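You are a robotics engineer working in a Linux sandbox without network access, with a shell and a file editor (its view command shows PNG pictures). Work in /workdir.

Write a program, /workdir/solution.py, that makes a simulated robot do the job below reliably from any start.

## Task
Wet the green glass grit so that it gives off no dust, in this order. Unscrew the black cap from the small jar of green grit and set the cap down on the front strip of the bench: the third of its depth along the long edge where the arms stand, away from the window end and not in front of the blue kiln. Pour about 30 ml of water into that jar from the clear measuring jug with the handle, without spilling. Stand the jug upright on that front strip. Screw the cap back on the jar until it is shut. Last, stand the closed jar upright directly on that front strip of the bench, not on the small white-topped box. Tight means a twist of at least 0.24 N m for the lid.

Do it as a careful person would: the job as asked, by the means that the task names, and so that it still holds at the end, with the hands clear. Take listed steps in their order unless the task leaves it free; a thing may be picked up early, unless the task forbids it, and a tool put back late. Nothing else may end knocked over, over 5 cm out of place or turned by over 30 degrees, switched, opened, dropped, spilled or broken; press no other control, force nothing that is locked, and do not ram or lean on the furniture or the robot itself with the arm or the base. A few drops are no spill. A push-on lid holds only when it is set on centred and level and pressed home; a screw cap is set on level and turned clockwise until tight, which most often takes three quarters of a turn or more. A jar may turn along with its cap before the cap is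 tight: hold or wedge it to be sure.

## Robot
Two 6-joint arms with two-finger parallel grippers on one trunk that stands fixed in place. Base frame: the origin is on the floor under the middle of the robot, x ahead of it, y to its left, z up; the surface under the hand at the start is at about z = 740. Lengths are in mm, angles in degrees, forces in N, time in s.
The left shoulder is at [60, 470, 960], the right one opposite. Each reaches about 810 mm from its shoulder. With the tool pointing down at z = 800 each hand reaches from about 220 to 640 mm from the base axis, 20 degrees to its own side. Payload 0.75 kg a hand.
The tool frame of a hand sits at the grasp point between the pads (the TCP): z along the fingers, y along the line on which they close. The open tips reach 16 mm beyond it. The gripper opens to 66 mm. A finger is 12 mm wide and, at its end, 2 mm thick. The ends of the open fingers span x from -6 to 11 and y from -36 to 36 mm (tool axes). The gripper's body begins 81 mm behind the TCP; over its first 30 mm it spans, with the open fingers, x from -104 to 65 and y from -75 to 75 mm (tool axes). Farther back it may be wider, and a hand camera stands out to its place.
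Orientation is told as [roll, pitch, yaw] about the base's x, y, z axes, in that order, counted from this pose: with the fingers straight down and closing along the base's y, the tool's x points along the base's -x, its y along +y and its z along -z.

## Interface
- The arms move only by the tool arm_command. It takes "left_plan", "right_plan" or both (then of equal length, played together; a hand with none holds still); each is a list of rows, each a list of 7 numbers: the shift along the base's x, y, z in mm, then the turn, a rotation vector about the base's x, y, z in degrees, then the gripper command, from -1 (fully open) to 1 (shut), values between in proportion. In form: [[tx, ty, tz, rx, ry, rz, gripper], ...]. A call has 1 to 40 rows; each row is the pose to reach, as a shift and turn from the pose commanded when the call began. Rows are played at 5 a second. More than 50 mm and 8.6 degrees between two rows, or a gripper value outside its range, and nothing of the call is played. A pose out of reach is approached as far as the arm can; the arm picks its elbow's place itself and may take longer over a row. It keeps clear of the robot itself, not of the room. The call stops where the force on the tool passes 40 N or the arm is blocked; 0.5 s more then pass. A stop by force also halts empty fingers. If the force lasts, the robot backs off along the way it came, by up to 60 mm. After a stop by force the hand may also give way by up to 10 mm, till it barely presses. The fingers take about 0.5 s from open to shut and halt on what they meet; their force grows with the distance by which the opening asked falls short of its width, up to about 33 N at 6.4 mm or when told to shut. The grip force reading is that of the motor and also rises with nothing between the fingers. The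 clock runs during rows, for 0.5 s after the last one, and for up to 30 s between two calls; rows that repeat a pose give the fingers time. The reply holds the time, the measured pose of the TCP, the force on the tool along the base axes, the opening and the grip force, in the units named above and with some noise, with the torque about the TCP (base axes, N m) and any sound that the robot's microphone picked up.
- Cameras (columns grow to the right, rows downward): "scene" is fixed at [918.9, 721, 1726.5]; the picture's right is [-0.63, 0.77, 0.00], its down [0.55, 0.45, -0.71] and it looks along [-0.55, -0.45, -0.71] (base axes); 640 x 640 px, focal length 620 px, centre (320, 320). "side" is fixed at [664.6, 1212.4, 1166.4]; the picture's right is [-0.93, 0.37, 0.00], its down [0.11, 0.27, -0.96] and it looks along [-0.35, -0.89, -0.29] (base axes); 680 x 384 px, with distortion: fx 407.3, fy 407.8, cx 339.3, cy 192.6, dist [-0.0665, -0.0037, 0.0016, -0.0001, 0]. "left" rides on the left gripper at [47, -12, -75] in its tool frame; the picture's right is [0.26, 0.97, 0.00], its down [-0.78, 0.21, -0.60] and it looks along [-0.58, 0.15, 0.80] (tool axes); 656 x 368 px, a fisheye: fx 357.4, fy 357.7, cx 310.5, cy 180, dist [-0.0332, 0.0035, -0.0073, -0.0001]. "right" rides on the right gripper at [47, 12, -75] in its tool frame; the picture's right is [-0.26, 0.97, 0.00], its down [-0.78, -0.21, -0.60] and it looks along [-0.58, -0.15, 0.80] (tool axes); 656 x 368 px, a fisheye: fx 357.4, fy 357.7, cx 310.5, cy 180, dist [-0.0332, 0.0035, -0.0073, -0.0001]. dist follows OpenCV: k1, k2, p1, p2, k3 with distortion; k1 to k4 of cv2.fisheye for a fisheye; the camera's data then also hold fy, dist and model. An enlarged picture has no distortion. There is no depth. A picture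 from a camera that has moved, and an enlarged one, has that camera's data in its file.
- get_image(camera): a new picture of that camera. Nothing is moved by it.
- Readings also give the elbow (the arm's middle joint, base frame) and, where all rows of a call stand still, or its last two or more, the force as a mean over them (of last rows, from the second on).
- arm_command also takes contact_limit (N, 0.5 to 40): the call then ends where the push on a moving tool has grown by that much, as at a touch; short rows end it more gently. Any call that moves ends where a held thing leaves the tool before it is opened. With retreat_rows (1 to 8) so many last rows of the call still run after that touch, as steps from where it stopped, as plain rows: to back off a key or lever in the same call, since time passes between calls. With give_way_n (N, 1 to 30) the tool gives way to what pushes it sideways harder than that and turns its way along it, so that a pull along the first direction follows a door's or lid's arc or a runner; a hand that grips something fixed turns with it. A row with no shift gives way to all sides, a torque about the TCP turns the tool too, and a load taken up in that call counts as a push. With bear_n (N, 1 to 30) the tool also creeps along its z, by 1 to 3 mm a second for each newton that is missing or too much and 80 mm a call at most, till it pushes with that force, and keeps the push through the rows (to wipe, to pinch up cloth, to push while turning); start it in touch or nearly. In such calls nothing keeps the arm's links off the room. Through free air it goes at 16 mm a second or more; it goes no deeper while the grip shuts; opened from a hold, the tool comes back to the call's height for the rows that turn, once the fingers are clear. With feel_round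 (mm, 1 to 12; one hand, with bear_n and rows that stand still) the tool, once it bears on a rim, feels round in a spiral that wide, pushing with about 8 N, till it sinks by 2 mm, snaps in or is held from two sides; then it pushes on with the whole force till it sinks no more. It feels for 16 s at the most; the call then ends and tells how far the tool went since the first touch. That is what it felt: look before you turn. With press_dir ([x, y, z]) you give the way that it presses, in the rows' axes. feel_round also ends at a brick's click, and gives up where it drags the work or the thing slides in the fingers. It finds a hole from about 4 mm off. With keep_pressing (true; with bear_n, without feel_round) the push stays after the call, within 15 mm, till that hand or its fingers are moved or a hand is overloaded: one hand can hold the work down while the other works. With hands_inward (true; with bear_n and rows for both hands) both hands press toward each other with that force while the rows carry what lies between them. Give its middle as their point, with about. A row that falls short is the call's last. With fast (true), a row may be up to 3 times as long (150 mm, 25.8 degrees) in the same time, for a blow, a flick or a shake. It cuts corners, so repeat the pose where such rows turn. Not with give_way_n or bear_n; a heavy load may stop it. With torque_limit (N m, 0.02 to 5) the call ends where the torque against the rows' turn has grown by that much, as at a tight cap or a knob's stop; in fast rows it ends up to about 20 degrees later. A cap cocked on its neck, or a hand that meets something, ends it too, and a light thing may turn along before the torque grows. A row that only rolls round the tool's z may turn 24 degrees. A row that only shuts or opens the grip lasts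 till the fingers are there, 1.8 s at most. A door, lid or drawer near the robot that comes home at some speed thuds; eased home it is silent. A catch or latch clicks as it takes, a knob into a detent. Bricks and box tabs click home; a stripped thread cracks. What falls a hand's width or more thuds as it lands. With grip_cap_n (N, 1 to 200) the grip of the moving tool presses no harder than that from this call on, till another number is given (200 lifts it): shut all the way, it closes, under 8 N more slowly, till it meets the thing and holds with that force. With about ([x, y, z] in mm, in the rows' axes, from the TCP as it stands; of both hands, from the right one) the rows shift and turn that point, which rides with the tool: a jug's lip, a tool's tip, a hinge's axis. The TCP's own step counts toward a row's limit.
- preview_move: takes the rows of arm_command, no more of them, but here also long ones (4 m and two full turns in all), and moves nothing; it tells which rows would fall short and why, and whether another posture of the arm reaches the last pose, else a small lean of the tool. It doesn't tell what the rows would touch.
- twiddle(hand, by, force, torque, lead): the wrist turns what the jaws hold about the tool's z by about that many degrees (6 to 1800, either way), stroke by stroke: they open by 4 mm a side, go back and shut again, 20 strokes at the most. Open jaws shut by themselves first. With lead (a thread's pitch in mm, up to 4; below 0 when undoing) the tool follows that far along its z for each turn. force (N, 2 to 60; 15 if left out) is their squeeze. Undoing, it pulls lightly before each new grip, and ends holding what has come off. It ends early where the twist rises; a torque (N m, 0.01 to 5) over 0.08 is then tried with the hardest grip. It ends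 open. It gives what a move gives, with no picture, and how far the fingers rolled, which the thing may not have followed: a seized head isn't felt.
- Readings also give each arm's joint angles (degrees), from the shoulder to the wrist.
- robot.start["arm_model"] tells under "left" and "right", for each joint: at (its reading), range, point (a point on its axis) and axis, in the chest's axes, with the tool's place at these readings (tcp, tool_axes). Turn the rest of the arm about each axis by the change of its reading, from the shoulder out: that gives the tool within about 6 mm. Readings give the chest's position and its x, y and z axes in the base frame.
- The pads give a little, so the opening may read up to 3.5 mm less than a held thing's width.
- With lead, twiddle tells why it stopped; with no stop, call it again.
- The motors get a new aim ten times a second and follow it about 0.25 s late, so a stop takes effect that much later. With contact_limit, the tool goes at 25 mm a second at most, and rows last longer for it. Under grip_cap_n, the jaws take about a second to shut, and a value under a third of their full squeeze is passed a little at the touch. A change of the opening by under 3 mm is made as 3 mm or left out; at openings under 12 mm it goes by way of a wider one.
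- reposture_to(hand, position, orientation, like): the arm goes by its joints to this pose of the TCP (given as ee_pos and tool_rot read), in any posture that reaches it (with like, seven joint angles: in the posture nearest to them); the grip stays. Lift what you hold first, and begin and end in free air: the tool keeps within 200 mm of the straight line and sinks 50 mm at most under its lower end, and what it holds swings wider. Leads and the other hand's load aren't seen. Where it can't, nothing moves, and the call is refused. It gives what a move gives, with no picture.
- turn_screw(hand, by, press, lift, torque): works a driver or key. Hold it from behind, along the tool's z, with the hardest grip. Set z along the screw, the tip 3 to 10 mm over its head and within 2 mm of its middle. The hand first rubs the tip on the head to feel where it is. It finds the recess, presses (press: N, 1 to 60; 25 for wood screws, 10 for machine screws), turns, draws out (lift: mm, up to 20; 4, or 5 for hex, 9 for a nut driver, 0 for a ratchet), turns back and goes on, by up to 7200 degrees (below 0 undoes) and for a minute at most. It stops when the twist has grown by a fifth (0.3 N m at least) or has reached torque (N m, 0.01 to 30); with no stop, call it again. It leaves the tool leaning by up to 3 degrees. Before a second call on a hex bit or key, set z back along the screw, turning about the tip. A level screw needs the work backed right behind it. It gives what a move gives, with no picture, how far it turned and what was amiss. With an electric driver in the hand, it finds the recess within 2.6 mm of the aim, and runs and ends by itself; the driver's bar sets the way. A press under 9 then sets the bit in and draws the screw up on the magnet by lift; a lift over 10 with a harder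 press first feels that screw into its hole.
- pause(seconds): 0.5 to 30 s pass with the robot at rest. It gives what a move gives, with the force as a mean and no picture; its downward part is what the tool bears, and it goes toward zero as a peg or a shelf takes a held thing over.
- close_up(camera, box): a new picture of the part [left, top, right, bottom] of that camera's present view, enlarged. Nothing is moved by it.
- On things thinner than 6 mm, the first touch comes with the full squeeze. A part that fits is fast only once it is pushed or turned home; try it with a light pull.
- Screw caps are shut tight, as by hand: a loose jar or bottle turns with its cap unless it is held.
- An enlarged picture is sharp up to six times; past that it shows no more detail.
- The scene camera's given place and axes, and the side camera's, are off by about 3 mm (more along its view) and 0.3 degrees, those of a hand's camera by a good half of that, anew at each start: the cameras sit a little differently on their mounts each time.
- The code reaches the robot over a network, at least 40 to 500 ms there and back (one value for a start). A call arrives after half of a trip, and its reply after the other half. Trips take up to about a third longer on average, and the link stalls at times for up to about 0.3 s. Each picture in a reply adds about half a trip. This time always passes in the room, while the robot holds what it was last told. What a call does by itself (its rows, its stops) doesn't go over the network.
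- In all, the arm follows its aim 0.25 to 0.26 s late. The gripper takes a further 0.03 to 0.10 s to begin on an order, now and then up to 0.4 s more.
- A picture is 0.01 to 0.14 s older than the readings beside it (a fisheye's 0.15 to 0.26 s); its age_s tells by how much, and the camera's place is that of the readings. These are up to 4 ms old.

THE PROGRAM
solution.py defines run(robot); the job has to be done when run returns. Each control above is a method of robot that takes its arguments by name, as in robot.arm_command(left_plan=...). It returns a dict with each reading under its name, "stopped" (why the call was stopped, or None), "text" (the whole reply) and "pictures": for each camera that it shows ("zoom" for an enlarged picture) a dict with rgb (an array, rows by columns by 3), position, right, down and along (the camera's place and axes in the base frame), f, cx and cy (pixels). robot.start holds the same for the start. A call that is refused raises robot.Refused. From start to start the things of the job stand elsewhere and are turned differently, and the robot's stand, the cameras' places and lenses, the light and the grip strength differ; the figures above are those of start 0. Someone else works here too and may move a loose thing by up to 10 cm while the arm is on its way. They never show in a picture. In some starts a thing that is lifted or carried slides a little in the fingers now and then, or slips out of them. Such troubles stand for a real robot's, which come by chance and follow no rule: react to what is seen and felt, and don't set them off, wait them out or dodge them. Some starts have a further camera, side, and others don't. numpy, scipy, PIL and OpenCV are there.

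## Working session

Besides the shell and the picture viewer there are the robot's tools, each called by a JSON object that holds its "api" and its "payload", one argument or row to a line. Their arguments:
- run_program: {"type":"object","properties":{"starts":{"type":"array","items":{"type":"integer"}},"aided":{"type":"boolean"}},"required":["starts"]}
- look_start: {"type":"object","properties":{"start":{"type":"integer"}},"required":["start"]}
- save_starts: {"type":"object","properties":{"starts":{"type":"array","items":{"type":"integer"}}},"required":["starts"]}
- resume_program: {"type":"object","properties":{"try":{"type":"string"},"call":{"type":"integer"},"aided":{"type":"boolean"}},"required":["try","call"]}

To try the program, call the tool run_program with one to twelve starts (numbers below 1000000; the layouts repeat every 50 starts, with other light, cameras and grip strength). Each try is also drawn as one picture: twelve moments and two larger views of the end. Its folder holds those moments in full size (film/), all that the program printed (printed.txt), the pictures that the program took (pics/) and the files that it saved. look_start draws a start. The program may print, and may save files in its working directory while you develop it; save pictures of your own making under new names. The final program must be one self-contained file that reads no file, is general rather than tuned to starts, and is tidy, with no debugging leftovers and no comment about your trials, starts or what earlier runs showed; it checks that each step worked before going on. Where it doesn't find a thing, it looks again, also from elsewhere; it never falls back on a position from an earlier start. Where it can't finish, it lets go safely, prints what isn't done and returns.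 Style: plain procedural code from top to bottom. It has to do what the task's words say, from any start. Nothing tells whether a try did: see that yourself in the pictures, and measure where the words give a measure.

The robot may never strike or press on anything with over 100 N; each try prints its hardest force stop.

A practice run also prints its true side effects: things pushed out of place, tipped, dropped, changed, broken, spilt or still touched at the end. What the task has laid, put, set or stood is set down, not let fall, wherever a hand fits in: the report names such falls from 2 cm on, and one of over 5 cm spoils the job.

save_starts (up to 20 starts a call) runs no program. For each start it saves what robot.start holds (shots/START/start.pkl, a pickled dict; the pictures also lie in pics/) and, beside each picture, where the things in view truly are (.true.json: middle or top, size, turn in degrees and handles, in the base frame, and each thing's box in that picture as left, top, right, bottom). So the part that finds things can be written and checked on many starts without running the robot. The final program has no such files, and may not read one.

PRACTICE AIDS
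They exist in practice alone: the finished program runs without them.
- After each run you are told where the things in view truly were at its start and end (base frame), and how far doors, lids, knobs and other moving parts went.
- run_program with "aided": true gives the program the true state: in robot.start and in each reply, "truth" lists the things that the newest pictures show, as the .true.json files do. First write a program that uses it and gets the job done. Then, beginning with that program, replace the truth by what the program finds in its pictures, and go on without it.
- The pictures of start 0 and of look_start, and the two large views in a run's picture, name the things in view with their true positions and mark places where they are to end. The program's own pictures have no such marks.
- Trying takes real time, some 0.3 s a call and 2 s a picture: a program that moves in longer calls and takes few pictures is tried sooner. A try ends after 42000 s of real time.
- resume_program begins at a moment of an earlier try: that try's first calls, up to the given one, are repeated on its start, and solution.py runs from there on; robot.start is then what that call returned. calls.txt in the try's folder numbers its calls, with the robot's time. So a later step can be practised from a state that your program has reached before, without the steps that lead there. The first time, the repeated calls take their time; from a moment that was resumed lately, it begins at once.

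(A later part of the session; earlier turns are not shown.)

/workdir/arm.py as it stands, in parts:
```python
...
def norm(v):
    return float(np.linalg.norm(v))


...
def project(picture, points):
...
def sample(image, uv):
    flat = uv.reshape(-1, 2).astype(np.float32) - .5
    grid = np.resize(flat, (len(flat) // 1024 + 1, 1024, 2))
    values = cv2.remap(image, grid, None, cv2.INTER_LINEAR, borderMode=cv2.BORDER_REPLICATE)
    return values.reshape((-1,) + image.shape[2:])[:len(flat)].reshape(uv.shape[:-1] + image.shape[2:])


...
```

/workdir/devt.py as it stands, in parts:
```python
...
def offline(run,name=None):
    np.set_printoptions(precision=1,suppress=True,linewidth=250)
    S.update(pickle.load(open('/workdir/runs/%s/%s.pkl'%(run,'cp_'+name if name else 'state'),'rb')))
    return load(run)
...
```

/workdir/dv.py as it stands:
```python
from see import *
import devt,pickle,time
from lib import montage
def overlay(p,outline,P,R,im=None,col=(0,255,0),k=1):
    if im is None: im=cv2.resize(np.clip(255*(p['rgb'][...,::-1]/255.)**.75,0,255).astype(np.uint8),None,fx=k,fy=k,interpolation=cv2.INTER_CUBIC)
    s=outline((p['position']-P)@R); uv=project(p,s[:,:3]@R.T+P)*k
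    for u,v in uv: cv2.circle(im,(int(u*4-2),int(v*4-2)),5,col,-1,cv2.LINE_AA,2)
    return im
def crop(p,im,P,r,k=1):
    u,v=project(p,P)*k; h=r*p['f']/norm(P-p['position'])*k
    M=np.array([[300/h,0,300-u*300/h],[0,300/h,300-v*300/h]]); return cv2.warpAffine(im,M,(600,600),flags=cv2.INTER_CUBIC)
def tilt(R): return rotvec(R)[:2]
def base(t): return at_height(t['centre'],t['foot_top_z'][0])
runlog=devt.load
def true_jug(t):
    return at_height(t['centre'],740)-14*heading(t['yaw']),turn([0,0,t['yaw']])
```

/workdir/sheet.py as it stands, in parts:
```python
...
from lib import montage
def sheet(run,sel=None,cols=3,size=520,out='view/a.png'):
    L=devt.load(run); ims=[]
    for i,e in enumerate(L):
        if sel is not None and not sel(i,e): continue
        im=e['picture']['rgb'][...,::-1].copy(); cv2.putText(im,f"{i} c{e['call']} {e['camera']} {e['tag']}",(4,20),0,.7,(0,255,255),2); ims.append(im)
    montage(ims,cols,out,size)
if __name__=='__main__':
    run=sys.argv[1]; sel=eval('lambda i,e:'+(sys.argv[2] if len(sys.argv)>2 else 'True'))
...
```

{"api": "run_program", "payload": {
  "starts": [3,5,6,8,9,10,11,12,13,15],
  "aided": true
}}

```text
start 3: the program ran to its end; ended at 259 s after 179 calls; force stops 0; side effects: spilled 6 ml or g; something was spilt; picture: runs/027_start3/film.png
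truly, at the start (base frame, mm): green frit jar middle [430.0, -200.0, 842.0], turned -90.0 degrees; lid middle [430.0, -200.0, 876.0], turned -90.0 degrees; bench front strip top [450.0, 100.0, 740.0], turned -90.0 degrees; measuring jug middle [468.0, 162.0, 812.0], turned 1.0 degrees; dark lens box middle [430.0, -200.0, 773.0], turned -90.0 degrees; lid middle [685.0, -195.0, 810.0], turned -90.0 degrees; quench jar middle [675.0, -280.0, 790.0], turned -90.0 degrees; scrap glass tin middle [650.0, -385.0, 770.0], turned -90.0 degrees
truly, at the end (base frame, mm): green frit jar middle [428.0, -201.0, 842.0], turned -90.0 degrees; lid middle [439.0, -362.0, 746.0], turned -109.0 degrees; bench front strip top [450.0, 100.0, 740.0], turned -90.0 degrees; measuring jug middle [497.0, 218.0, 812.0], turned 76.0 degrees; dark lens box middle [430.0, -200.0, 773.0], turned -90.0 degrees; cobalt rod end middle [626.0, -385.0, 747.0], turned -100.0 degrees; scrap glass tin middle [650.0, -385.0, 770.0], turned -90.0 degrees; sea green rod end middle [642.0, -385.0, 747.0], turned -92.0 degrees; quench jar middle [675.0, -280.0, 790.0], turned -90.0 degrees; coral rod end middle [658.0, -385.0, 747.0], turned -84.0 degrees; white rod end middle [674.0, -385.0, 747.0], turned -76.0 degrees; lid middle [685.0, -195.0, 810.0], turned -90.0 degrees; coral frit jar middle [685.0, -195.0, 776.0], turned -90.0 degrees; lid middle [700.0, -130.0, 810.0], turned -90.0 degrees; ultraviolet lamp slider middle [605.0, -79.0, 769.0], slid to -0.0 (shut 0.0, open 8.0); kiln door middle [710.0, -634.0, 918.0], turned to 0.0 degrees (shut 0.0, open 92.0)
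truly, parts that move: ultraviolet lamp slider slides from 0 (shut) to 8 (open) mm: -0 at the start, -0 to -0 on the way, -0 at the end; lighter button slides from 0 (shut) to 6 (open) mm: -0 at the start, -0 to -0 on the way, -0 at the end; tweezer arm turns from 0 (shut) to 5 (open) degrees: -0 at the start, -0 to -0 on the way, -0 at the end; kiln door turns from 0 (shut) to 92 (open) degrees: 0 at the start, 0 to 0 on the way, 0 at the end; kiln rod flap turns from 0 (shut) to 120 (open) degrees: -0 at the start, -0 to -0 on the way, -0 at the end; top drawer slides from 0 (shut) to 290 (open) mm: 0 at the start, 0 to 0 on the way, 0 at the end
/workdir/runs/027_start3

start 5: the program ran to its end; ended at 244 s after 173 calls; force stops 0; side effects: spilled 6 ml or g; something was spilt; picture: runs/027_start5/film.png
truly, at the start (base frame, mm): green frit jar middle [330.0, -150.0, 842.0], turned -90.0 degrees; lid middle [330.0, -150.0, 876.0], turned -90.0 degrees; bench front strip top [350.0, 150.0, 740.0], turned -90.0 degrees; measuring jug middle [340.0, 66.0, 812.0], turned 116.0 degrees; dark lens box middle [330.0, -150.0, 773.0], turned -90.0 degrees; lid middle [585.0, -145.0, 810.0], turned -90.0 degrees; quench jar middle [575.0, -230.0, 790.0], turned -90.0 degrees; ultraviolet lamp slider middle [505.0, -29.0, 769.0], slid to -0.0 (shut 0.0, open 8.0); scrap glass tin middle [550.0, -335.0, 770.0], turned -90.0 degrees; lid middle [600.0, -80.0, 810.0], turned -90.0 degrees; ultraviolet hand lamp middle [505.0, -27.0, 754.0], turned -90.0 degrees; coral frit jar middle [585.0, -145.0, 776.0], turned -90.0 degrees; coral rod end middle [558.0, -335.0, 747.0], turned -84.0 degrees; white rod end middle [574.0, -335.0, 747.0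], turned -76.0 degrees; lighter button middle [505.0, 237.0, 761.0], slid to -0.0 (shut 0.0, open 6.0); cobalt frit jar middle [600.0, -80.0, 776.0], turned -90.0 degrees
truly, at the end (base frame, mm): green frit jar middle [329.0, -151.0, 842.0], turned -89.0 degrees; lid middle [338.0, -315.0, 746.0], turned -109.0 degrees; bench front strip top [350.0, 150.0, 740.0], turned -90.0 degrees; measuring jug middle [384.0, 137.0, 812.0], turned 61.0 degrees; dark lens box middle [330.0, -150.0, 773.0], turned -90.0 degrees; cobalt rod end middle [526.0, -335.0, 747.0], turned -100.0 degrees; scrap glass tin middle [550.0, -335.0, 770.0], turned -90.0 degrees; sea green rod end middle [542.0, -335.0, 747.0], turned -92.0 degrees; quench jar middle [575.0, -230.0, 790.0], turned -90.0 degrees; coral rod end middle [558.0, -335.0, 747.0], turned -84.0 degrees; white rod end middle [574.0, -335.0, 747.0], turned -76.0 degrees; lid middle [585.0, -145.0, 810.0], turned -90.0 degrees; coral frit jar middle [585.0, -145.0, 776.0], turned -90.0 degrees; lid middle [600.0, -80.0, 810.0], turned -90.0 degrees; ultraviolet lamp slider middle [505.0, -29.0, 769.0], slid to -0.0 (shut 0.0, open 8.0); kiln door middle [610.0, -584.0, 918.0], turned to 0.0 degrees (shut 0.0, open 92.0)
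truly, parts that move: ultraviolet lamp slider slides from 0 (shut) to 8 (open) mm: -0 at the start, -0 to -0 on the way, -0 at the end; lighter button slides from 0 (shut) to 6 (open) mm: -0 at the start, -0 to -0 on the way, -0 at the end; tweezer arm turns from 0 (shut) to 5 (open) degrees: -0 at the start, -0 to -0 on the way, -0 at the end; kiln rod flap turns from 0 (shut) to 120 (open) degrees: -0 at the start, -0 to -0 on the way, -0 at the end; kiln door turns from 0 (shut) to 92 (open) degrees: 0 at the start, 0 to 0 on the way, 0 at the end
/workdir/runs/027_start5

start 6: the program ran to its end; ended at 222 s after 158 calls; force stops 0; side effects: spilled 5 ml or g; something was spilt; picture: runs/027_start6/film.png
truly, at the start (base frame, mm): green frit jar middle [380.0, -150.0, 842.0], turned -90.0 degrees; lid middle [380.0, -150.0, 876.0], turned -90.0 degrees; bench front strip top [400.0, 150.0, 740.0], turned -90.0 degrees; measuring jug middle [438.0, 218.0, 812.0], turned 86.0 degrees; dark lens box middle [380.0, -150.0, 773.0], turned -90.0 degrees; ultraviolet lamp slider middle [555.0, -29.0, 769.0], slid to -0.0 (shut 0.0, open 8.0); ultraviolet hand lamp middle [555.0, -27.0, 754.0], turned -90.0 degrees
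truly, at the end (base frame, mm): green frit jar middle [379.0, -152.0, 842.0], turned -89.0 degrees; lid middle [395.0, -315.0, 746.0], turned -112.0 degrees; bench front strip top [400.0, 150.0, 740.0], turned -90.0 degrees; measuring jug middle [427.0, 175.0, 812.0], turned 66.0 degrees; dark lens box middle [380.0, -150.0, 773.0], turned -90.0 degrees; cobalt rod end middle [576.0, -335.0, 747.0], turned -100.0 degrees; scrap glass tin middle [600.0, -335.0, 770.0], turned -90.0 degrees; sea green rod end middle [592.0, -335.0, 747.0], turned -92.0 degrees; quench jar middle [625.0, -230.0, 790.0], turned -90.0 degrees; coral rod end middle [608.0, -335.0, 747.0], turned -84.0 degrees; white rod end middle [624.0, -335.0, 747.0], turned -76.0 degrees; lid middle [635.0, -145.0, 810.0], turned -90.0 degrees; coral frit jar middle [635.0, -145.0, 776.0], turned -90.0 degrees; lid middle [650.0, -80.0, 810.0], turned -90.0 degrees; ultraviolet lamp slider middle [555.0, -29.0, 769.0], slid to -0.0 (shut 0.0, open 8.0); cobalt frit jar middle [650.0, -80.0, 776.0], turned -90.0 degrees
truly, parts that move: ultraviolet lamp slider slides from 0 (shut) to 8 (open) mm: -0 at the start, -0 to -0 on the way, -0 at the end; lighter button slides from 0 (shut) to 6 (open) mm: -0 at the start, -0 to -0 on the way, -0 at the end; tweezer arm turns from 0 (shut) to 5 (open) degrees: -0 at the start, -0 to -0 on the way, -0 at the end; kiln door turns from 0 (shut) to 92 (open) degrees: 0 at the start, 0 to 0 on the way, 0 at the end; kiln rod flap turns from 0 (shut) to 120 (open) degrees: -0 at the start, -0 to -0 on the way, -0 at the end; top drawer slides from 0 (shut) to 290 (open) mm: 0 at the start, 0 to 0 on the way, 0 at the end
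/workdir/runs/027_start6

start 8: the program ran to its end; ended at 301 s after 157 calls; force stops 0; side effects: spilled 9 ml or g; something was spilt; picture: runs/027_start8/film.png
truly, at the start (base frame, mm): green frit jar middle [380.0, -100.0, 842.0], turned -90.0 degrees; lid middle [380.0, -100.0, 876.0], turned -90.0 degrees; bench front strip top [400.0, 200.0, 740.0], turned -90.0 degrees; measuring jug middle [419.0, 231.0, 812.0], turned -172.0 degrees; dark lens box middle [380.0, -100.0, 773.0], turned -90.0 degrees; ultraviolet hand lamp middle [555.0, 23.0, 754.0], turned -90.0 degrees
truly, at the end (base frame, mm): green frit jar middle [379.0, -102.0, 842.0], turned -88.0 degrees; lid middle [390.0, -268.0, 746.0], turned -112.0 degrees; bench front strip top [400.0, 200.0, 740.0], turned -90.0 degrees; measuring jug middle [441.0, 184.0, 812.0], turned 62.0 degrees; dark lens box middle [380.0, -100.0, 773.0], turned -90.0 degrees; cobalt rod end middle [576.0, -285.0, 747.0], turned -100.0 degrees; scrap glass tin middle [600.0, -285.0, 770.0], turned -90.0 degrees; sea green rod end middle [592.0, -285.0, 747.0], turned -92.0 degrees; quench jar middle [625.0, -180.0, 790.0], turned -90.0 degrees; coral rod end middle [608.0, -285.0, 747.0], turned -84.0 degrees; white rod end middle [624.0, -285.0, 747.0], turned -76.0 degrees; lid middle [635.0, -95.0, 810.0], turned -90.0 degrees; coral frit jar middle [635.0, -95.0, 776.0], turned -90.0 degrees; lid middle [650.0, -30.0, 810.0], turned -90.0 degrees; ultraviolet lamp slider middle [555.0, 21.0, 769.0], slid to -0.0 (shut 0.0, open 8.0); cobalt frit jar middle [650.0, -30.0, 776.0], turned -90.0 degrees
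truly, parts that move: lighter button slides from 0 (shut) to 6 (open) mm: -0 at the start, -0 to -0 on the way, -0 at the end; ultraviolet lamp slider slides from 0 (shut) to 8 (open) mm: -0 at the start, -0 to -0 on the way, -0 at the end; tweezer arm turns from 0 (shut) to 5 (open) degrees: -0 at the start, -0 to -0 on the way, -0 at the end; kiln door turns from 0 (shut) to 92 (open) degrees: 0 at the start, 0 to 0 on the way, 0 at the end; kiln rod flap turns from 0 (shut) to 120 (open) degrees: -0 at the start, -0 to -0 on the way, -0 at the end; top drawer slides from 0 (shut) to 290 (open) mm: 0 at the start, 0 to 0 on the way, 0 at the end
/workdir/runs/027_start8

start 9: the program ran to its end; ended at 374 s after 211 calls; force stops 0; side effects: spilled 6 ml or g; something was spilt; picture: runs/027_start9/film.png
truly, at the start (base frame, mm): green frit jar middle [380.0, -150.0, 842.0], turned -90.0 degrees; lid middle [380.0, -150.0, 876.0], turned -90.0 degrees; bench front strip top [400.0, 150.0, 740.0], turned -90.0 degrees; measuring jug middle [433.0, 142.0, 812.0], turned -103.0 degrees; dark lens box middle [380.0, -150.0, 773.0], turned -90.0 degrees; ultraviolet lamp slider middle [555.0, -29.0, 769.0], slid to -0.0 (shut 0.0, open 8.0); lid middle [635.0, -145.0, 810.0], turned -90.0 degrees; ultraviolet hand lamp middle [555.0, -27.0, 754.0], turned -90.0 degrees; lid middle [650.0, -80.0, 810.0], turned -90.0 degrees; quench jar middle [625.0, -230.0, 790.0], turned -90.0 degrees; coral frit jar middle [635.0, -145.0, 776.0], turned -90.0 degrees
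truly, at the end (base frame, mm): green frit jar middle [379.0, -151.0, 842.0], turned -90.0 degrees; lid middle [389.0, -317.0, 746.0], turned -107.0 degrees; bench front strip top [400.0, 150.0, 740.0], turned -90.0 degrees; measuring jug middle [429.0, 174.0, 812.0], turned 65.0 degrees; dark lens box middle [380.0, -150.0, 773.0], turned -90.0 degrees; cobalt rod end middle [576.0, -335.0, 747.0], turned -100.0 degrees; scrap glass tin middle [600.0, -335.0, 770.0], turned -90.0 degrees; sea green rod end middle [592.0, -335.0, 747.0], turned -92.0 degrees; quench jar middle [625.0, -230.0, 790.0], turned -90.0 degrees; coral rod end middle [608.0, -335.0, 747.0], turned -84.0 degrees; white rod end middle [624.0, -335.0, 747.0], turned -76.0 degrees; lid middle [635.0, -145.0, 810.0], turned -90.0 degrees; coral frit jar middle [635.0, -145.0, 776.0], turned -90.0 degrees; lid middle [650.0, -80.0, 810.0], turned -90.0 degrees; ultraviolet lamp slider middle [555.0, -29.0, 769.0], slid to -0.0 (shut 0.0, open 8.0); kiln door middle [660.0, -584.0, 918.0], turned to 0.0 degrees (shut 0.0, open 92.0)
truly, parts that move: ultraviolet lamp slider slides from 0 (shut) to 8 (open) mm: -0 at the start, -0 to -0 on the way, -0 at the end; lighter button slides from 0 (shut) to 6 (open) mm: -0 at the start, -0 to -0 on the way, -0 at the end; tweezer arm turns from 0 (shut) to 5 (open) degrees: -0 at the start, -0 to -0 on the way, -0 at the end; kiln door turns from 0 (shut) to 92 (open) degrees: 0 at the start, 0 to 0 on the way, 0 at the end; kiln rod flap turns from 0 (shut) to 120 (open) degrees: -0 at the start, -0 to -0 on the way, -0 at the end; top drawer slides from 0 (shut) to 290 (open) mm: 0 at the start, 0 to 0 on the way, 0 at the end
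/workdir/runs/027_start9

start 10: the program ran to its end; ended at 354 s after 172 calls; force stops 0; side effects: none; picture: runs/027_start10/film.png
truly, at the start (base frame, mm): green frit jar middle [380.0, -100.0, 842.0], turned -90.0 degrees; lid middle [380.0, -100.0, 876.0], turned -90.0 degrees; bench front strip top [400.0, 200.0, 740.0], turned -90.0 degrees; measuring jug middle [381.0, 150.0, 812.0], turned 134.0 degrees; dark lens box middle [380.0, -100.0, 773.0], turned -90.0 degrees; lighter button middle [555.0, 287.0, 761.0], slid to -0.0 (shut 0.0, open 6.0); ultraviolet lamp slider middle [555.0, 21.0, 769.0], slid to -0.0 (shut 0.0, open 8.0); spark lighter middle [555.0, 258.0, 750.0], turned -90.0 degrees; ultraviolet hand lamp middle [555.0, 23.0, 754.0], turned -90.0 degrees
truly, at the end (base frame, mm): green frit jar middle [382.0, -106.0, 842.0], turned -34.0 degrees; lid middle [382.0, -106.0, 879.0], turned -90.0 degrees; bench front strip top [400.0, 200.0, 740.0], turned -90.0 degrees; measuring jug middle [434.0, 190.0, 812.0], turned 73.0 degrees; dark lens box middle [380.0, -100.0, 773.0], turned -90.0 degrees; lighter button middle [555.0, 287.0, 761.0], slid to -0.0 (shut 0.0, open 6.0); spark lighter middle [555.0, 258.0, 750.0], turned -90.0 degrees; scrap glass tin middle [600.0, -285.0, 770.0], turned -90.0 degrees; glass mashing tweezers middle [600.0, 275.0, 748.0], turned -90.0 degrees; kiln door middle [660.0, -534.0, 918.0], turned to 0.0 degrees (shut 0.0, open 92.0); coral rod end middle [608.0, -285.0, 747.0], turned -84.0 degrees; tweezer arm middle [612.0, 253.0, 748.0], turned to -0.0 degrees (shut 0.0, open 5.0); white rod end middle [624.0, -285.0, 747.0], turned -76.0 degrees; kiln rod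 flap middle [634.0, -550.0, 843.0], turned to -0.0 degrees (shut 0.0, open 120.0); quench jar middle [625.0, -180.0, 790.0], turned -90.0 degrees; coral base on its handle middle [574.0, 591.0, 767.0], turned -90.0 degrees
truly, parts that move: lighter button slides from 0 (shut) to 6 (open) mm: -0 at the start, -0 to -0 on the way, -0 at the end; ultraviolet lamp slider slides from 0 (shut) to 8 (open) mm: -0 at the start, -0 to -0 on the way, -0 at the end; tweezer arm turns from 0 (shut) to 5 (open) degrees: -0 at the start, -0 to -0 on the way, -0 at the end; kiln door turns from 0 (shut) to 92 (open) degrees: 0 at the start, 0 to 0 on the way, 0 at the end; kiln rod flap turns from 0 (shut) to 120 (open) degrees: -0 at the start, -0 to -0 on the way, -0 at the end
/workdir/runs/027_start10

start 11: the program ran to its end; ended at 251 s after 161 calls; force stops 0; side effects: frit jar green/cap was dropped, not set down; picture: runs/027_start11/film.png
truly, at the start (base frame, mm): green frit jar middle [380.0, -200.0, 842.0], turned -90.0 degrees; lid middle [380.0, -200.0, 876.0], turned -90.0 degrees; bench front strip top [400.0, 100.0, 740.0], turned -90.0 degrees; measuring jug middle [370.0, 185.0, 812.0], turned 159.0 degrees; dark lens box middle [380.0, -200.0, 773.0], turned -90.0 degrees; ultraviolet lamp slider middle [555.0, -79.0, 769.0], slid to -0.0 (shut 0.0, open 8.0); ultraviolet hand lamp middle [555.0, -77.0, 754.0], turned -90.0 degrees; lid middle [635.0, -195.0, 810.0], turned -90.0 degrees; lid middle [650.0, -130.0, 810.0], turned -90.0 degrees; lighter button middle [555.0, 187.0, 761.0], slid to -0.0 (shut 0.0, open 6.0)
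truly, at the end (base frame, mm): green frit jar middle [375.0, -204.0, 842.0], turned -90.0 degrees; lid middle [595.0, -153.0, 746.0], turned -122.0 degrees; bench front strip top [400.0, 100.0, 740.0], turned -90.0 degrees; measuring jug middle [428.0, 182.0, 812.0], turned 68.0 degrees; dark lens box middle [380.0, -200.0, 773.0], turned -90.0 degrees; coral base on its handle middle [574.0, 491.0, 767.0], turned -90.0 degrees; lighter button middle [555.0, 187.0, 761.0], slid to -0.0 (shut 0.0, open 6.0); spark lighter middle [555.0, 157.0, 750.0], turned -90.0 degrees; scrap glass tin middle [600.0, -385.0, 770.0], turned -90.0 degrees; quench jar middle [625.0, -280.0, 790.0], turned -90.0 degrees; lid middle [635.0, -195.0, 810.0], turned -90.0 degrees; coral rod end middle [608.0, -385.0, 747.0], turned -84.0 degrees; white rod end middle [624.0, -385.0, 747.0], turned -76.0 degrees; glass mashing tweezers middle [600.0, 175.0, 748.0], turned -90.0 degrees; coral frit jar middle [635.0, -195.0, 776.0], turned -90.0 degrees; ultraviolet lamp slider middle [555.0, -79.0, 769.0], slid to -0.0 (shut 0.0, open 8.0)
truly, parts that move: ultraviolet lamp slider slides from 0 (shut) to 8 (open) mm: -0 at the start, -0 to -0 on the way, -0 at the end; lighter button slides from 0 (shut) to 6 (open) mm: -0 at the start, -0 to -0 on the way, -0 at the end; tweezer arm turns from 0 (shut) to 5 (open) degrees: -0 at the start, -0 to -0 on the way, -0 at the end
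/workdir/runs/027_start11

start 12: the program ran to its end; ended at 218 s after 136 calls; force stops 0; side effects: none; picture: runs/027_start12/film.png
truly, at the start (base frame, mm): green frit jar middle [380.0, -100.0, 842.0], turned -90.0 degrees; lid middle [380.0, -100.0, 876.0], turned -90.0 degrees; bench front strip top [400.0, 200.0, 740.0], turned -90.0 degrees; measuring jug middle [390.0, 233.0, 812.0], turned 154.0 degrees; dark lens box middle [380.0, -100.0, 773.0], turned -90.0 degrees; ultraviolet lamp slider middle [555.0, 21.0, 769.0], slid to -0.0 (shut 0.0, open 8.0); ultraviolet hand lamp middle [555.0, 23.0, 754.0], turned -90.0 degrees
truly, at the end (base frame, mm): green frit jar middle [387.0, -260.0, 776.0], turned -105.0 degrees; lid middle [387.0, -260.0, 812.0], turned 162.0 degrees; bench front strip top [400.0, 200.0, 740.0], turned -90.0 degrees; measuring jug middle [434.0, 182.0, 812.0], turned 66.0 degrees; dark lens box middle [380.0, -100.0, 773.0], turned -90.0 degrees; ultraviolet lamp slider middle [555.0, 21.0, 769.0], slid to -0.0 (shut 0.0, open 8.0); ultraviolet hand lamp middle [555.0, 23.0, 754.0], turned -90.0 degrees; lid middle [635.0, -95.0, 810.0], turned -90.0 degrees; lid middle [650.0, -30.0, 810.0], turned -90.0 degrees; coral frit jar middle [635.0, -95.0, 776.0], turned -90.0 degrees; quench jar middle [625.0, -180.0, 790.0], turned -90.0 degrees; cobalt frit jar middle [650.0, -30.0, 776.0], turned -90.0 degrees; scrap glass tin middle [600.0, -285.0, 770.0], turned -90.0 degrees; frit dish middle [685.0, 55.0, 753.0], turned -90.0 degrees; white rod end middle [624.0, -285.0, 747.0], turned -76.0 degrees
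truly, parts that move: ultraviolet lamp slider slides from 0 (shut) to 8 (open) mm: -0 at the start, -0 to -0 on the way, -0 at the end; lighter button slides from 0 (shut) to 6 (open) mm: -0 at the start, -0 to -0 on the way, -0 at the end; tweezer arm turns from 0 (shut) to 5 (open) degrees: -0 at the start, -0 to -0 on the way, -0 at the end; kiln rod flap turns from 0 (shut) to 120 (open) degrees: -0 at the start, -0 to -0 on the way, -0 at the end; kiln door turns from 0 (shut) to 92 (open) degrees: 0 at the start, 0 to 0 on the way, 0 at the end
/workdir/runs/027_start12

start 13: the program ran to its end; ended at 425 s after 239 calls; force stops 0; side effects: none; picture: runs/027_start13/film.png
truly, at the start (base frame, mm): green frit jar middle [330.0, -100.0, 842.0], turned -90.0 degrees; lid middle [330.0, -100.0, 876.0], turned -90.0 degrees; bench front strip top [350.0, 200.0, 740.0], turned -90.0 degrees; measuring jug middle [357.0, 220.0, 812.0], turned 147.0 degrees; dark lens box middle [330.0, -100.0, 773.0], turned -90.0 degrees; lighter button middle [505.0, 287.0, 761.0], slid to -0.0 (shut 0.0, open 6.0); ultraviolet lamp slider middle [505.0, 21.0, 769.0], slid to -0.0 (shut 0.0, open 8.0); spark lighter middle [505.0, 257.0, 750.0], turned -90.0 degrees; ultraviolet hand lamp middle [505.0, 23.0, 754.0], turned -90.0 degrees; glass mashing tweezers middle [550.0, 275.0, 748.0], turned -90.0 degrees; tweezer arm middle [562.0, 253.0, 748.0], turned to -0.0 degrees (shut 0.0, open 5.0); lid middle [585.0, -95.0, 810.0], turned -90.0 degrees
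truly, at the end (base frame, mm): green frit jar middle [344.0, -265.0, 776.0], turned -107.0 degrees; lid middle [344.0, -265.0, 810.0], turned 84.0 degrees; bench front strip top [350.0, 200.0, 740.0], turned -90.0 degrees; measuring jug middle [386.0, 181.0, 812.0], turned 64.0 degrees; dark lens box middle [330.0, -100.0, 773.0], turned -90.0 degrees; ultraviolet lamp slider middle [505.0, 21.0, 769.0], slid to -0.0 (shut 0.0, open 8.0); ultraviolet hand lamp middle [505.0, 23.0, 754.0], turned -90.0 degrees; lid middle [585.0, -95.0, 810.0], turned -90.0 degrees; lid middle [600.0, -30.0, 810.0], turned -90.0 degrees; coral frit jar middle [585.0, -95.0, 776.0], turned -90.0 degrees; quench jar middle [575.0, -180.0, 790.0], turned -90.0 degrees; cobalt frit jar middle [600.0, -30.0, 776.0], turned -90.0 degrees; cobalt rod end middle [526.0, -285.0, 747.0], turned -100.0 degrees; scrap glass tin middle [550.0, -285.0, 770.0], turned -90.0 degrees; frit dish middle [635.0, 55.0, 753.0], turned -90.0 degrees; kiln door middle [610.0, -534.0, 918.0], turned to 0.0 degrees (shut 0.0, open 92.0)
truly, parts that move: lighter button slides from 0 (shut) to 6 (open) mm: -0 at the start, -0 to -0 on the way, -0 at the end; ultraviolet lamp slider slides from 0 (shut) to 8 (open) mm: -0 at the start, -0 to -0 on the way, -0 at the end; tweezer arm turns from 0 (shut) to 5 (open) degrees: -0 at the start, -0 to -0 on the way, -0 at the end; kiln door turns from 0 (shut) to 92 (open) degrees: 0 at the start, 0 to 0 on the way, 0 at the end
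/workdir/runs/027_start13

start 15: the program ran to its end; ended at 252 s after 132 calls; force stops 0; side effects: none; picture: runs/027_start15/film.png
truly, at the start (base frame, mm): green frit jar middle [380.0, -150.0, 842.0], turned -90.0 degrees; lid middle [380.0, -150.0, 876.0], turned -90.0 degrees; bench front strip top [400.0, 150.0, 740.0], turned -90.0 degrees; measuring jug middle [421.0, 56.0, 812.0], turned 174.0 degrees; dark lens box middle [380.0, -150.0, 773.0], turned -90.0 degrees; ultraviolet lamp slider middle [555.0, -29.0, 769.0], slid to -0.0 (shut 0.0, open 8.0); lid middle [635.0, -145.0, 810.0], turned -90.0 degrees
truly, at the end (base frame, mm): green frit jar middle [388.0, -321.0, 776.0], turned -111.0 degrees; lid middle [388.0, -321.0, 810.0], turned -36.0 degrees; bench front strip top [400.0, 150.0, 740.0], turned -90.0 degrees; measuring jug middle [452.0, 165.0, 812.0], turned 53.0 degrees; dark lens box middle [380.0, -150.0, 773.0], turned -90.0 degrees; ultraviolet lamp slider middle [555.0, -29.0, 769.0], slid to -0.0 (shut 0.0, open 8.0); ultraviolet hand lamp middle [555.0, -27.0, 754.0], turned -90.0 degrees; lid middle [635.0, -145.0, 810.0], turned -90.0 degrees; lid middle [650.0, -80.0, 810.0], turned -90.0 degrees; coral frit jar middle [635.0, -145.0, 776.0], turned -90.0 degrees; quench jar middle [625.0, -230.0, 790.0], turned -90.0 degrees; cobalt frit jar middle [650.0, -80.0, 776.0], turned -90.0 degrees; cobalt rod end middle [576.0, -335.0, 747.0], turned -100.0 degrees; scrap glass tin middle [600.0, -335.0, 770.0], turned -90.0 degrees; sea green rod end middle [592.0, -335.0, 747.0], turned -92.0 degrees; frit dish middle [685.0, 5.0, 753.0], turned -90.0 degrees
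truly, parts that move: ultraviolet lamp slider slides from 0 (shut) to 8 (open) mm: -0 at the start, -0 to -0 on the way, -0 at the end; lighter button slides from 0 (shut) to 6 (open) mm: -0 at the start, -0 to -0 on the way, -0 at the end; tweezer arm turns from 0 (shut) to 5 (open) degrees: -0 at the start, -0 to -0 on the way, -0 at the end
/workdir/runs/027_start15
```

```bash
cd /workdir
for n in 3 5 6 8 9 10 11 12 13 15; do echo "== $n"; grep -E "TROUBLE|REFUSED|Stopped|Done|CHECKPOINT (brought|poured|after|stand_jar)" runs/027_start$n/out.txt | cut -c1-220; done; for n in 3 6 9; do echo == $n; grep -E "tilt|spout miss|  jug " runs/027_start$n/out.txt | grep -v true; done
```

```text
== 3
CHECKPOINT brought 114 real 564
CHECKPOINT poured 161 real 1313
CHECKPOINT after 179 real 1406
Done.
== 5
CHECKPOINT brought 110 real 564
CHECKPOINT poured 155 real 1465
CHECKPOINT after 173 real 1551
Done.
== 6
CHECKPOINT brought 97 real 359
CHECKPOINT poured 140 real 1201
CHECKPOINT after 158 real 1316
Done.
== 8
CHECKPOINT brought 94 real 341
CHECKPOINT poured 139 real 1437
CHECKPOINT after 157 real 1538
Done.
== 9
CHECKPOINT brought 94 real 364
TROUBLE wet_grit the jug has shifted in the fingers
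CHECKPOINT brought 154 real 1057
CHECKPOINT poured 193 real 1785
CHECKPOINT after 211 real 1877
Done.
== 10
TROUBLE open_jar the cap cannot be made out on the jar
TROUBLE open_jar the jar slipped out of the right hand
TROUBLE open_jar the cap did not come off
TROUBLE open_jar the jar slipped out of the right hand
TROUBLE open_jar the jar was not in the middle of the box
Stopped: the jar was not in the middle of the box. Not done: unscrewing the cap and setting it down; pouring the water; after.
== 11
TROUBLE open_jar the cap cannot be made out on the jar
TROUBLE open_jar the jar was not where it had been seen
TROUBLE open_jar the jar was not where it had been seen
TROUBLE open_jar the jar was not where it had been seen
TROUBLE open_jar the jar was not where it had been seen
Stopped: the jar was not where it had been seen. Not done: unscrewing the cap and setting it down; clear; screwing the cap back on; standing the jar on the front strip.
== 12
CHECKPOINT stand_jar 136 real 437
Done.
== 13
TROUBLE shut_jar the jar slipped out of the right hand
CHECKPOINT stand_jar 239 real 983
Done.
== 15
CHECKPOINT stand_jar 132 real 650
Done.
== 3
   jug [ 7.1 -2.2  2.3] [-0.3 -0.1  0.4] 0.36 [0.3, 0.41]
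   jug [0.4 1.4 1.2] [0.4 0.4 0.1] 0.48 [0.48]
   spout miss [-1.3 -0.5 -7.9]
   spout miss [-0.2  2.1 -3.1]
   spout miss [-1.9 -2.6  2.4]
   spout miss [ 0.5 -0.2  0.4]
   tilt 58.23 spout [11.  14.7 74.9] level 2.4 1.0 t 195.6
   tilt 59.98 spout [11.2 14.4 74.8] level 2.4 1.0 t 197.3
   tilt 62.65 spout [10.6 14.1 74.7] level 2.4 1.0 t 199.0
   tilt 63.67 spout [11.  14.6 74.6] level 2.4 1.0 t 200.4
   tilt 64.54 spout [ 9.7 13.  76. ] level 2.4 0.99 t 201.8
   tilt 65.18 spout [10.  13.4 74.9] level 2.4 0.99 t 203.1
   tilt 66.57 spout [10.5 14.2 75.3] level 2.4 0.99 t 204.6
   tilt 67.52 spout [10.2 13.7 75.8] level 2.4 0.99 t 206.2
   tilt 68.71 spout [10.7 13.7 75.8] level 2.4 0.99 t 207.5
   tilt 69.53 spout [10.5 13.  76.3] level 2.4 0.99 t 208.9
   tilt 70.33 spout [ 9.5 13.2 75.4] level 2.4 0.99 t 210.2
   tilt 71.5 spout [ 9.9 13.  76. ] level 2.4 0.99 t 211.5
   tilt 72.42 spout [ 9.6 13.  75.9] level 4.6 0.97 t 212.9
   tilt 72.69 spout [ 8.7 13.2 74.9] level 5.2 0.98 t 214.2
   tilt 73.19 spout [ 8.8 11.6 76.4] level 6.2 0.95 t 215.6
   tilt 74.18 spout [ 9.  12.7 75.7] level 6.8 0.97 t 216.9
   tilt 74.5 spout [ 9.5 13.5 74.8] level 9.4 0.97 t 218.2
   tilt 74.96 spout [ 9.1 12.9 75.5] level 13.6 0.94 t 219.5
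   tilt 75.39 spout [ 8.6 13.  75. ] level 15.6 0.9 t 220.9
   tilt 75.46 spout [ 8.6 12.8 75.3] level 18.8 0.91 t 222.3
   tilt 75.46 spout [ 8.6 12.7 75.5] level 19.6 0.9 t 223.7
   tilt 71.96 spout [ 8.4 12.9 75.3] level 20.8 0.89 t 225.0
   tilt 71.96 spout [ 8.7 12.8 75.4] level 20.8 0.9 t 226.8
== 6
   jug [ 3.1 10.4 -4.4] [ 1.9 -2.1 -1.9] 0.45 [0.44, 0.46]
   jug [0.3 0.4 2.4] [-0.5  1.4 -0.1] 0.53 [0.53]
   spout miss [-1.1  0.6 -8. ]
   spout miss [ 1.3  1.5 -4.6]
   spout miss [-0.8 -1.5 -2.2]
   spout miss [ 0.6 -1.8 -0.7]
   spout miss [ 0.6 -1.8 -0.7]
   tilt 58.03 spout [12.8 18.2 76.3] level 2.4 1.0 t 162.2
   tilt 59.78 spout [13.3 18.4 75.6] level 2.4 1.0 t 164.0
   tilt 62.08 spout [13.2 19.2 75.5] level 2.4 0.99 t 165.8
   tilt 63.04 spout [13.4 19.4 75.1] level 2.4 0.99 t 167.2
   tilt 64.3 spout [13.4 19.3 75.1] level 2.4 0.99 t 168.5
   tilt 65.57 spout [13.2 19.1 75.3] level 2.4 0.99 t 169.9
   tilt 65.95 spout [13.4 19.3 74.8] level 2.4 0.99 t 171.2
   tilt 67.17 spout [13.5 19.3 75. ] level 2.4 0.99 t 172.7
   tilt 68.13 spout [13.1 19.6 75.1] level 2.4 0.99 t 174.0
   tilt 69.32 spout [13.3 19.4 75.3] level 2.4 0.99 t 175.4
   tilt 69.83 spout [13.2 19.5 75.1] level 4.4 0.96 t 176.7
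   tilt 70.48 spout [13.3 19.5 75.4] level 4.6 0.96 t 178.1
   tilt 70.9 spout [13.3 19.8 75.1] level 5.8 0.94 t 179.5
   tilt 71.79 spout [12.9 19.8 75.1] level 7.8 0.93 t 180.9
   tilt 72.16 spout [13.  19.5 75.3] level 11.2 0.94 t 182.3
   tilt 72.57 spout [13.1 19.6 75.1] level 14.0 0.93 t 183.7
   tilt 72.81 spout [13.  19.9 75.1] level 15.8 0.9 t 185.0
   tilt 72.91 spout [13.1 19.9 75.2] level 18.4 0.92 t 186.5
   tilt 73.01 spout [13.3 19.5 75.3] level 20.6 0.9 t 187.9
   tilt 69.9 spout [12.9 19.7 75.1] level 22.2 0.83 t 189.3
   tilt 69.72 spout [12.7 19.9 74.8] level 22.2 0.84 t 191.0
== 9
   jug [3.8 2.3 4.2] [-1.3  0.1  0.9] 0.44 [0.4, 0.47]
   jug [-7.8  7.7  3.5] [-1.8  0.7 -2.5] 0.52 [0.52]
   spout miss [ 4.4  1.8 -8. ]
   spout miss [ 1.4 -0.3 -3.9]
   spout miss [ 3.4 -1.9  0.2]
   spout miss [ 1.2 -2.1 -1.4]
   spout miss [ 0.5 -2.7 -1.3]
   tilt 58.41 spout [11.  17.1 75.5] level 2.4 1.0 t 191.9
   tilt 60.36 spout [11.5 17.1 75.3] level 2.4 1.0 t 194.3
   tilt 62.42 spout [11.5 17.3 75.3] level 2.4 1.0 t 196.7
   tilt 63.65 spout [11.1 17.2 75.2] level 2.4 1.0 t 198.7
   tilt 64.45 spout [11.  17.3 74.9] level 2.4 1.0 t 200.7
   tilt 65.7 spout [11.2 17.4 74.9] level 2.4 1.0 t 202.7
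   tilt 66.44 spout [11.  17.3 75.2] level 4.6 1.0 t 204.7
   tilt 67.69 spout [10.7 16.3 75.7] level 4.6 1.0 t 206.7
   jug [1.3 8.6 2.5] [-1.9 -0.6 -0.2] 0.43 [0.38, 0.47]
   jug [-0.1 -0.5 -0.7] [-0.   0.3 -0.7] 0.51 [0.51]
   spout miss [-0.7 -0.4 -5.5]
   spout miss [-0.4  2.5 -5.1]
   spout miss [ 1.5  2.2 -2.7]
   spout miss [-0.5 -0.3  0.5]
   tilt 57.4 spout [12.7 14.5 75.1] level 4.6 1.0 t 299.2
   tilt 59.94 spout [12.5 14.7 75. ] level 4.6 1.0 t 301.6
   tilt 61.82 spout [13.  14.6 75.2] level 4.6 1.0 t 304.0
   tilt 63.95 spout [12.8 14.7 75.1] level 4.6 1.0 t 306.5
   tilt 64.21 spout [12.7 14.9 75.1] level 4.6 1.0 t 308.5
   tilt 65.87 spout [12.8 14.9 75.1] level 4.6 1.0 t 310.5
   tilt 66.76 spout [12.8 14.9 75. ] level 4.6 1.0 t 312.5
   tilt 67.29 spout [13.1 15.  75.1] level 4.6 0.99 t 314.5
   tilt 68.61 spout [13.2 15.  74.9] level 4.6 0.99 t 316.5
   tilt 69.18 spout [13.2 15.1 74.9] level 4.6 0.99 t 318.5
   tilt 70.68 spout [13.1 15.3 75. ] level 4.6 0.99 t 320.5
   tilt 71.85 spout [13.3 15.1 75.2] level 5.6 0.97 t 322.5
   tilt 72.91 spout [13.1 15.4 75.1] level 9.4 0.97 t 324.5
   tilt 73.74 spout [13.4 15.  75.2] level 17.6 0.94 t 326.5
   tilt 74.73 spout [13.  15.3 75.4] level 25.6 0.91 t 328.6
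   tilt 74.88 spout [13.  15.3 75.4] level 23.2 0.9 t 330.6
   tilt 74.86 spout [13.  15.2 75.4] level 23.2 0.92 t 332.7
   tilt 71.37 spout [13.9 15.5 75.3] level 23.2 0.91 t 334.7
   tilt 71.15 spout [13.4 15.9 74.8] level 23.2 0.91 t 337.1
```

```bash
cd /workdir && cat > t27.py <<'E'
from dv import *
import sys
def side(q,foot,z0=-5,z1=105,half=50,k=3.2):
    right=np.cross(foot-q['position'],UP); right/=norm(right)
    g=foot+np.linspace(-half,half,int(2*half*k))[None,:,None]*right+np.linspace(z1,z0,int((z1-z0)*k))[:,None,None]*UP
    return np.ascontiguousarray(np.clip(255*(sample(q['rgb'],project(q,g))[...,::-1]/255.)**.7,0,255).astype(np.uint8))
if __name__=='__main__':
    rows=[]
    for run in sys.argv[2:]:
        L=devt.offline(run,'brought'); idx=[i for i,e in enumerate(L) if e['tag']=='gauge']
        a,b=(int(x) for x in sys.argv[1].split(':'))
        ims=[]
        for i in idx[a:b or None]:
            im=side(L[i]['picture'],S['jar'],45,105,42,4.7); cv2.putText(im,'%s %d'%(run[4:],i),(4,16),0,.5,(0,255,255),1); ims.append(im)
        ims+=[0*ims[0]]*(-len(ims)%5)
        rows+=[np.hstack(ims[k:k+5]) for k in range(0,len(ims),5)]
    cv2.imwrite('view/a.png',np.vstack(rows))
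E
python t27.py -11:-1 027_start3 027_start6 027_start9
```

```text
(no output)
```

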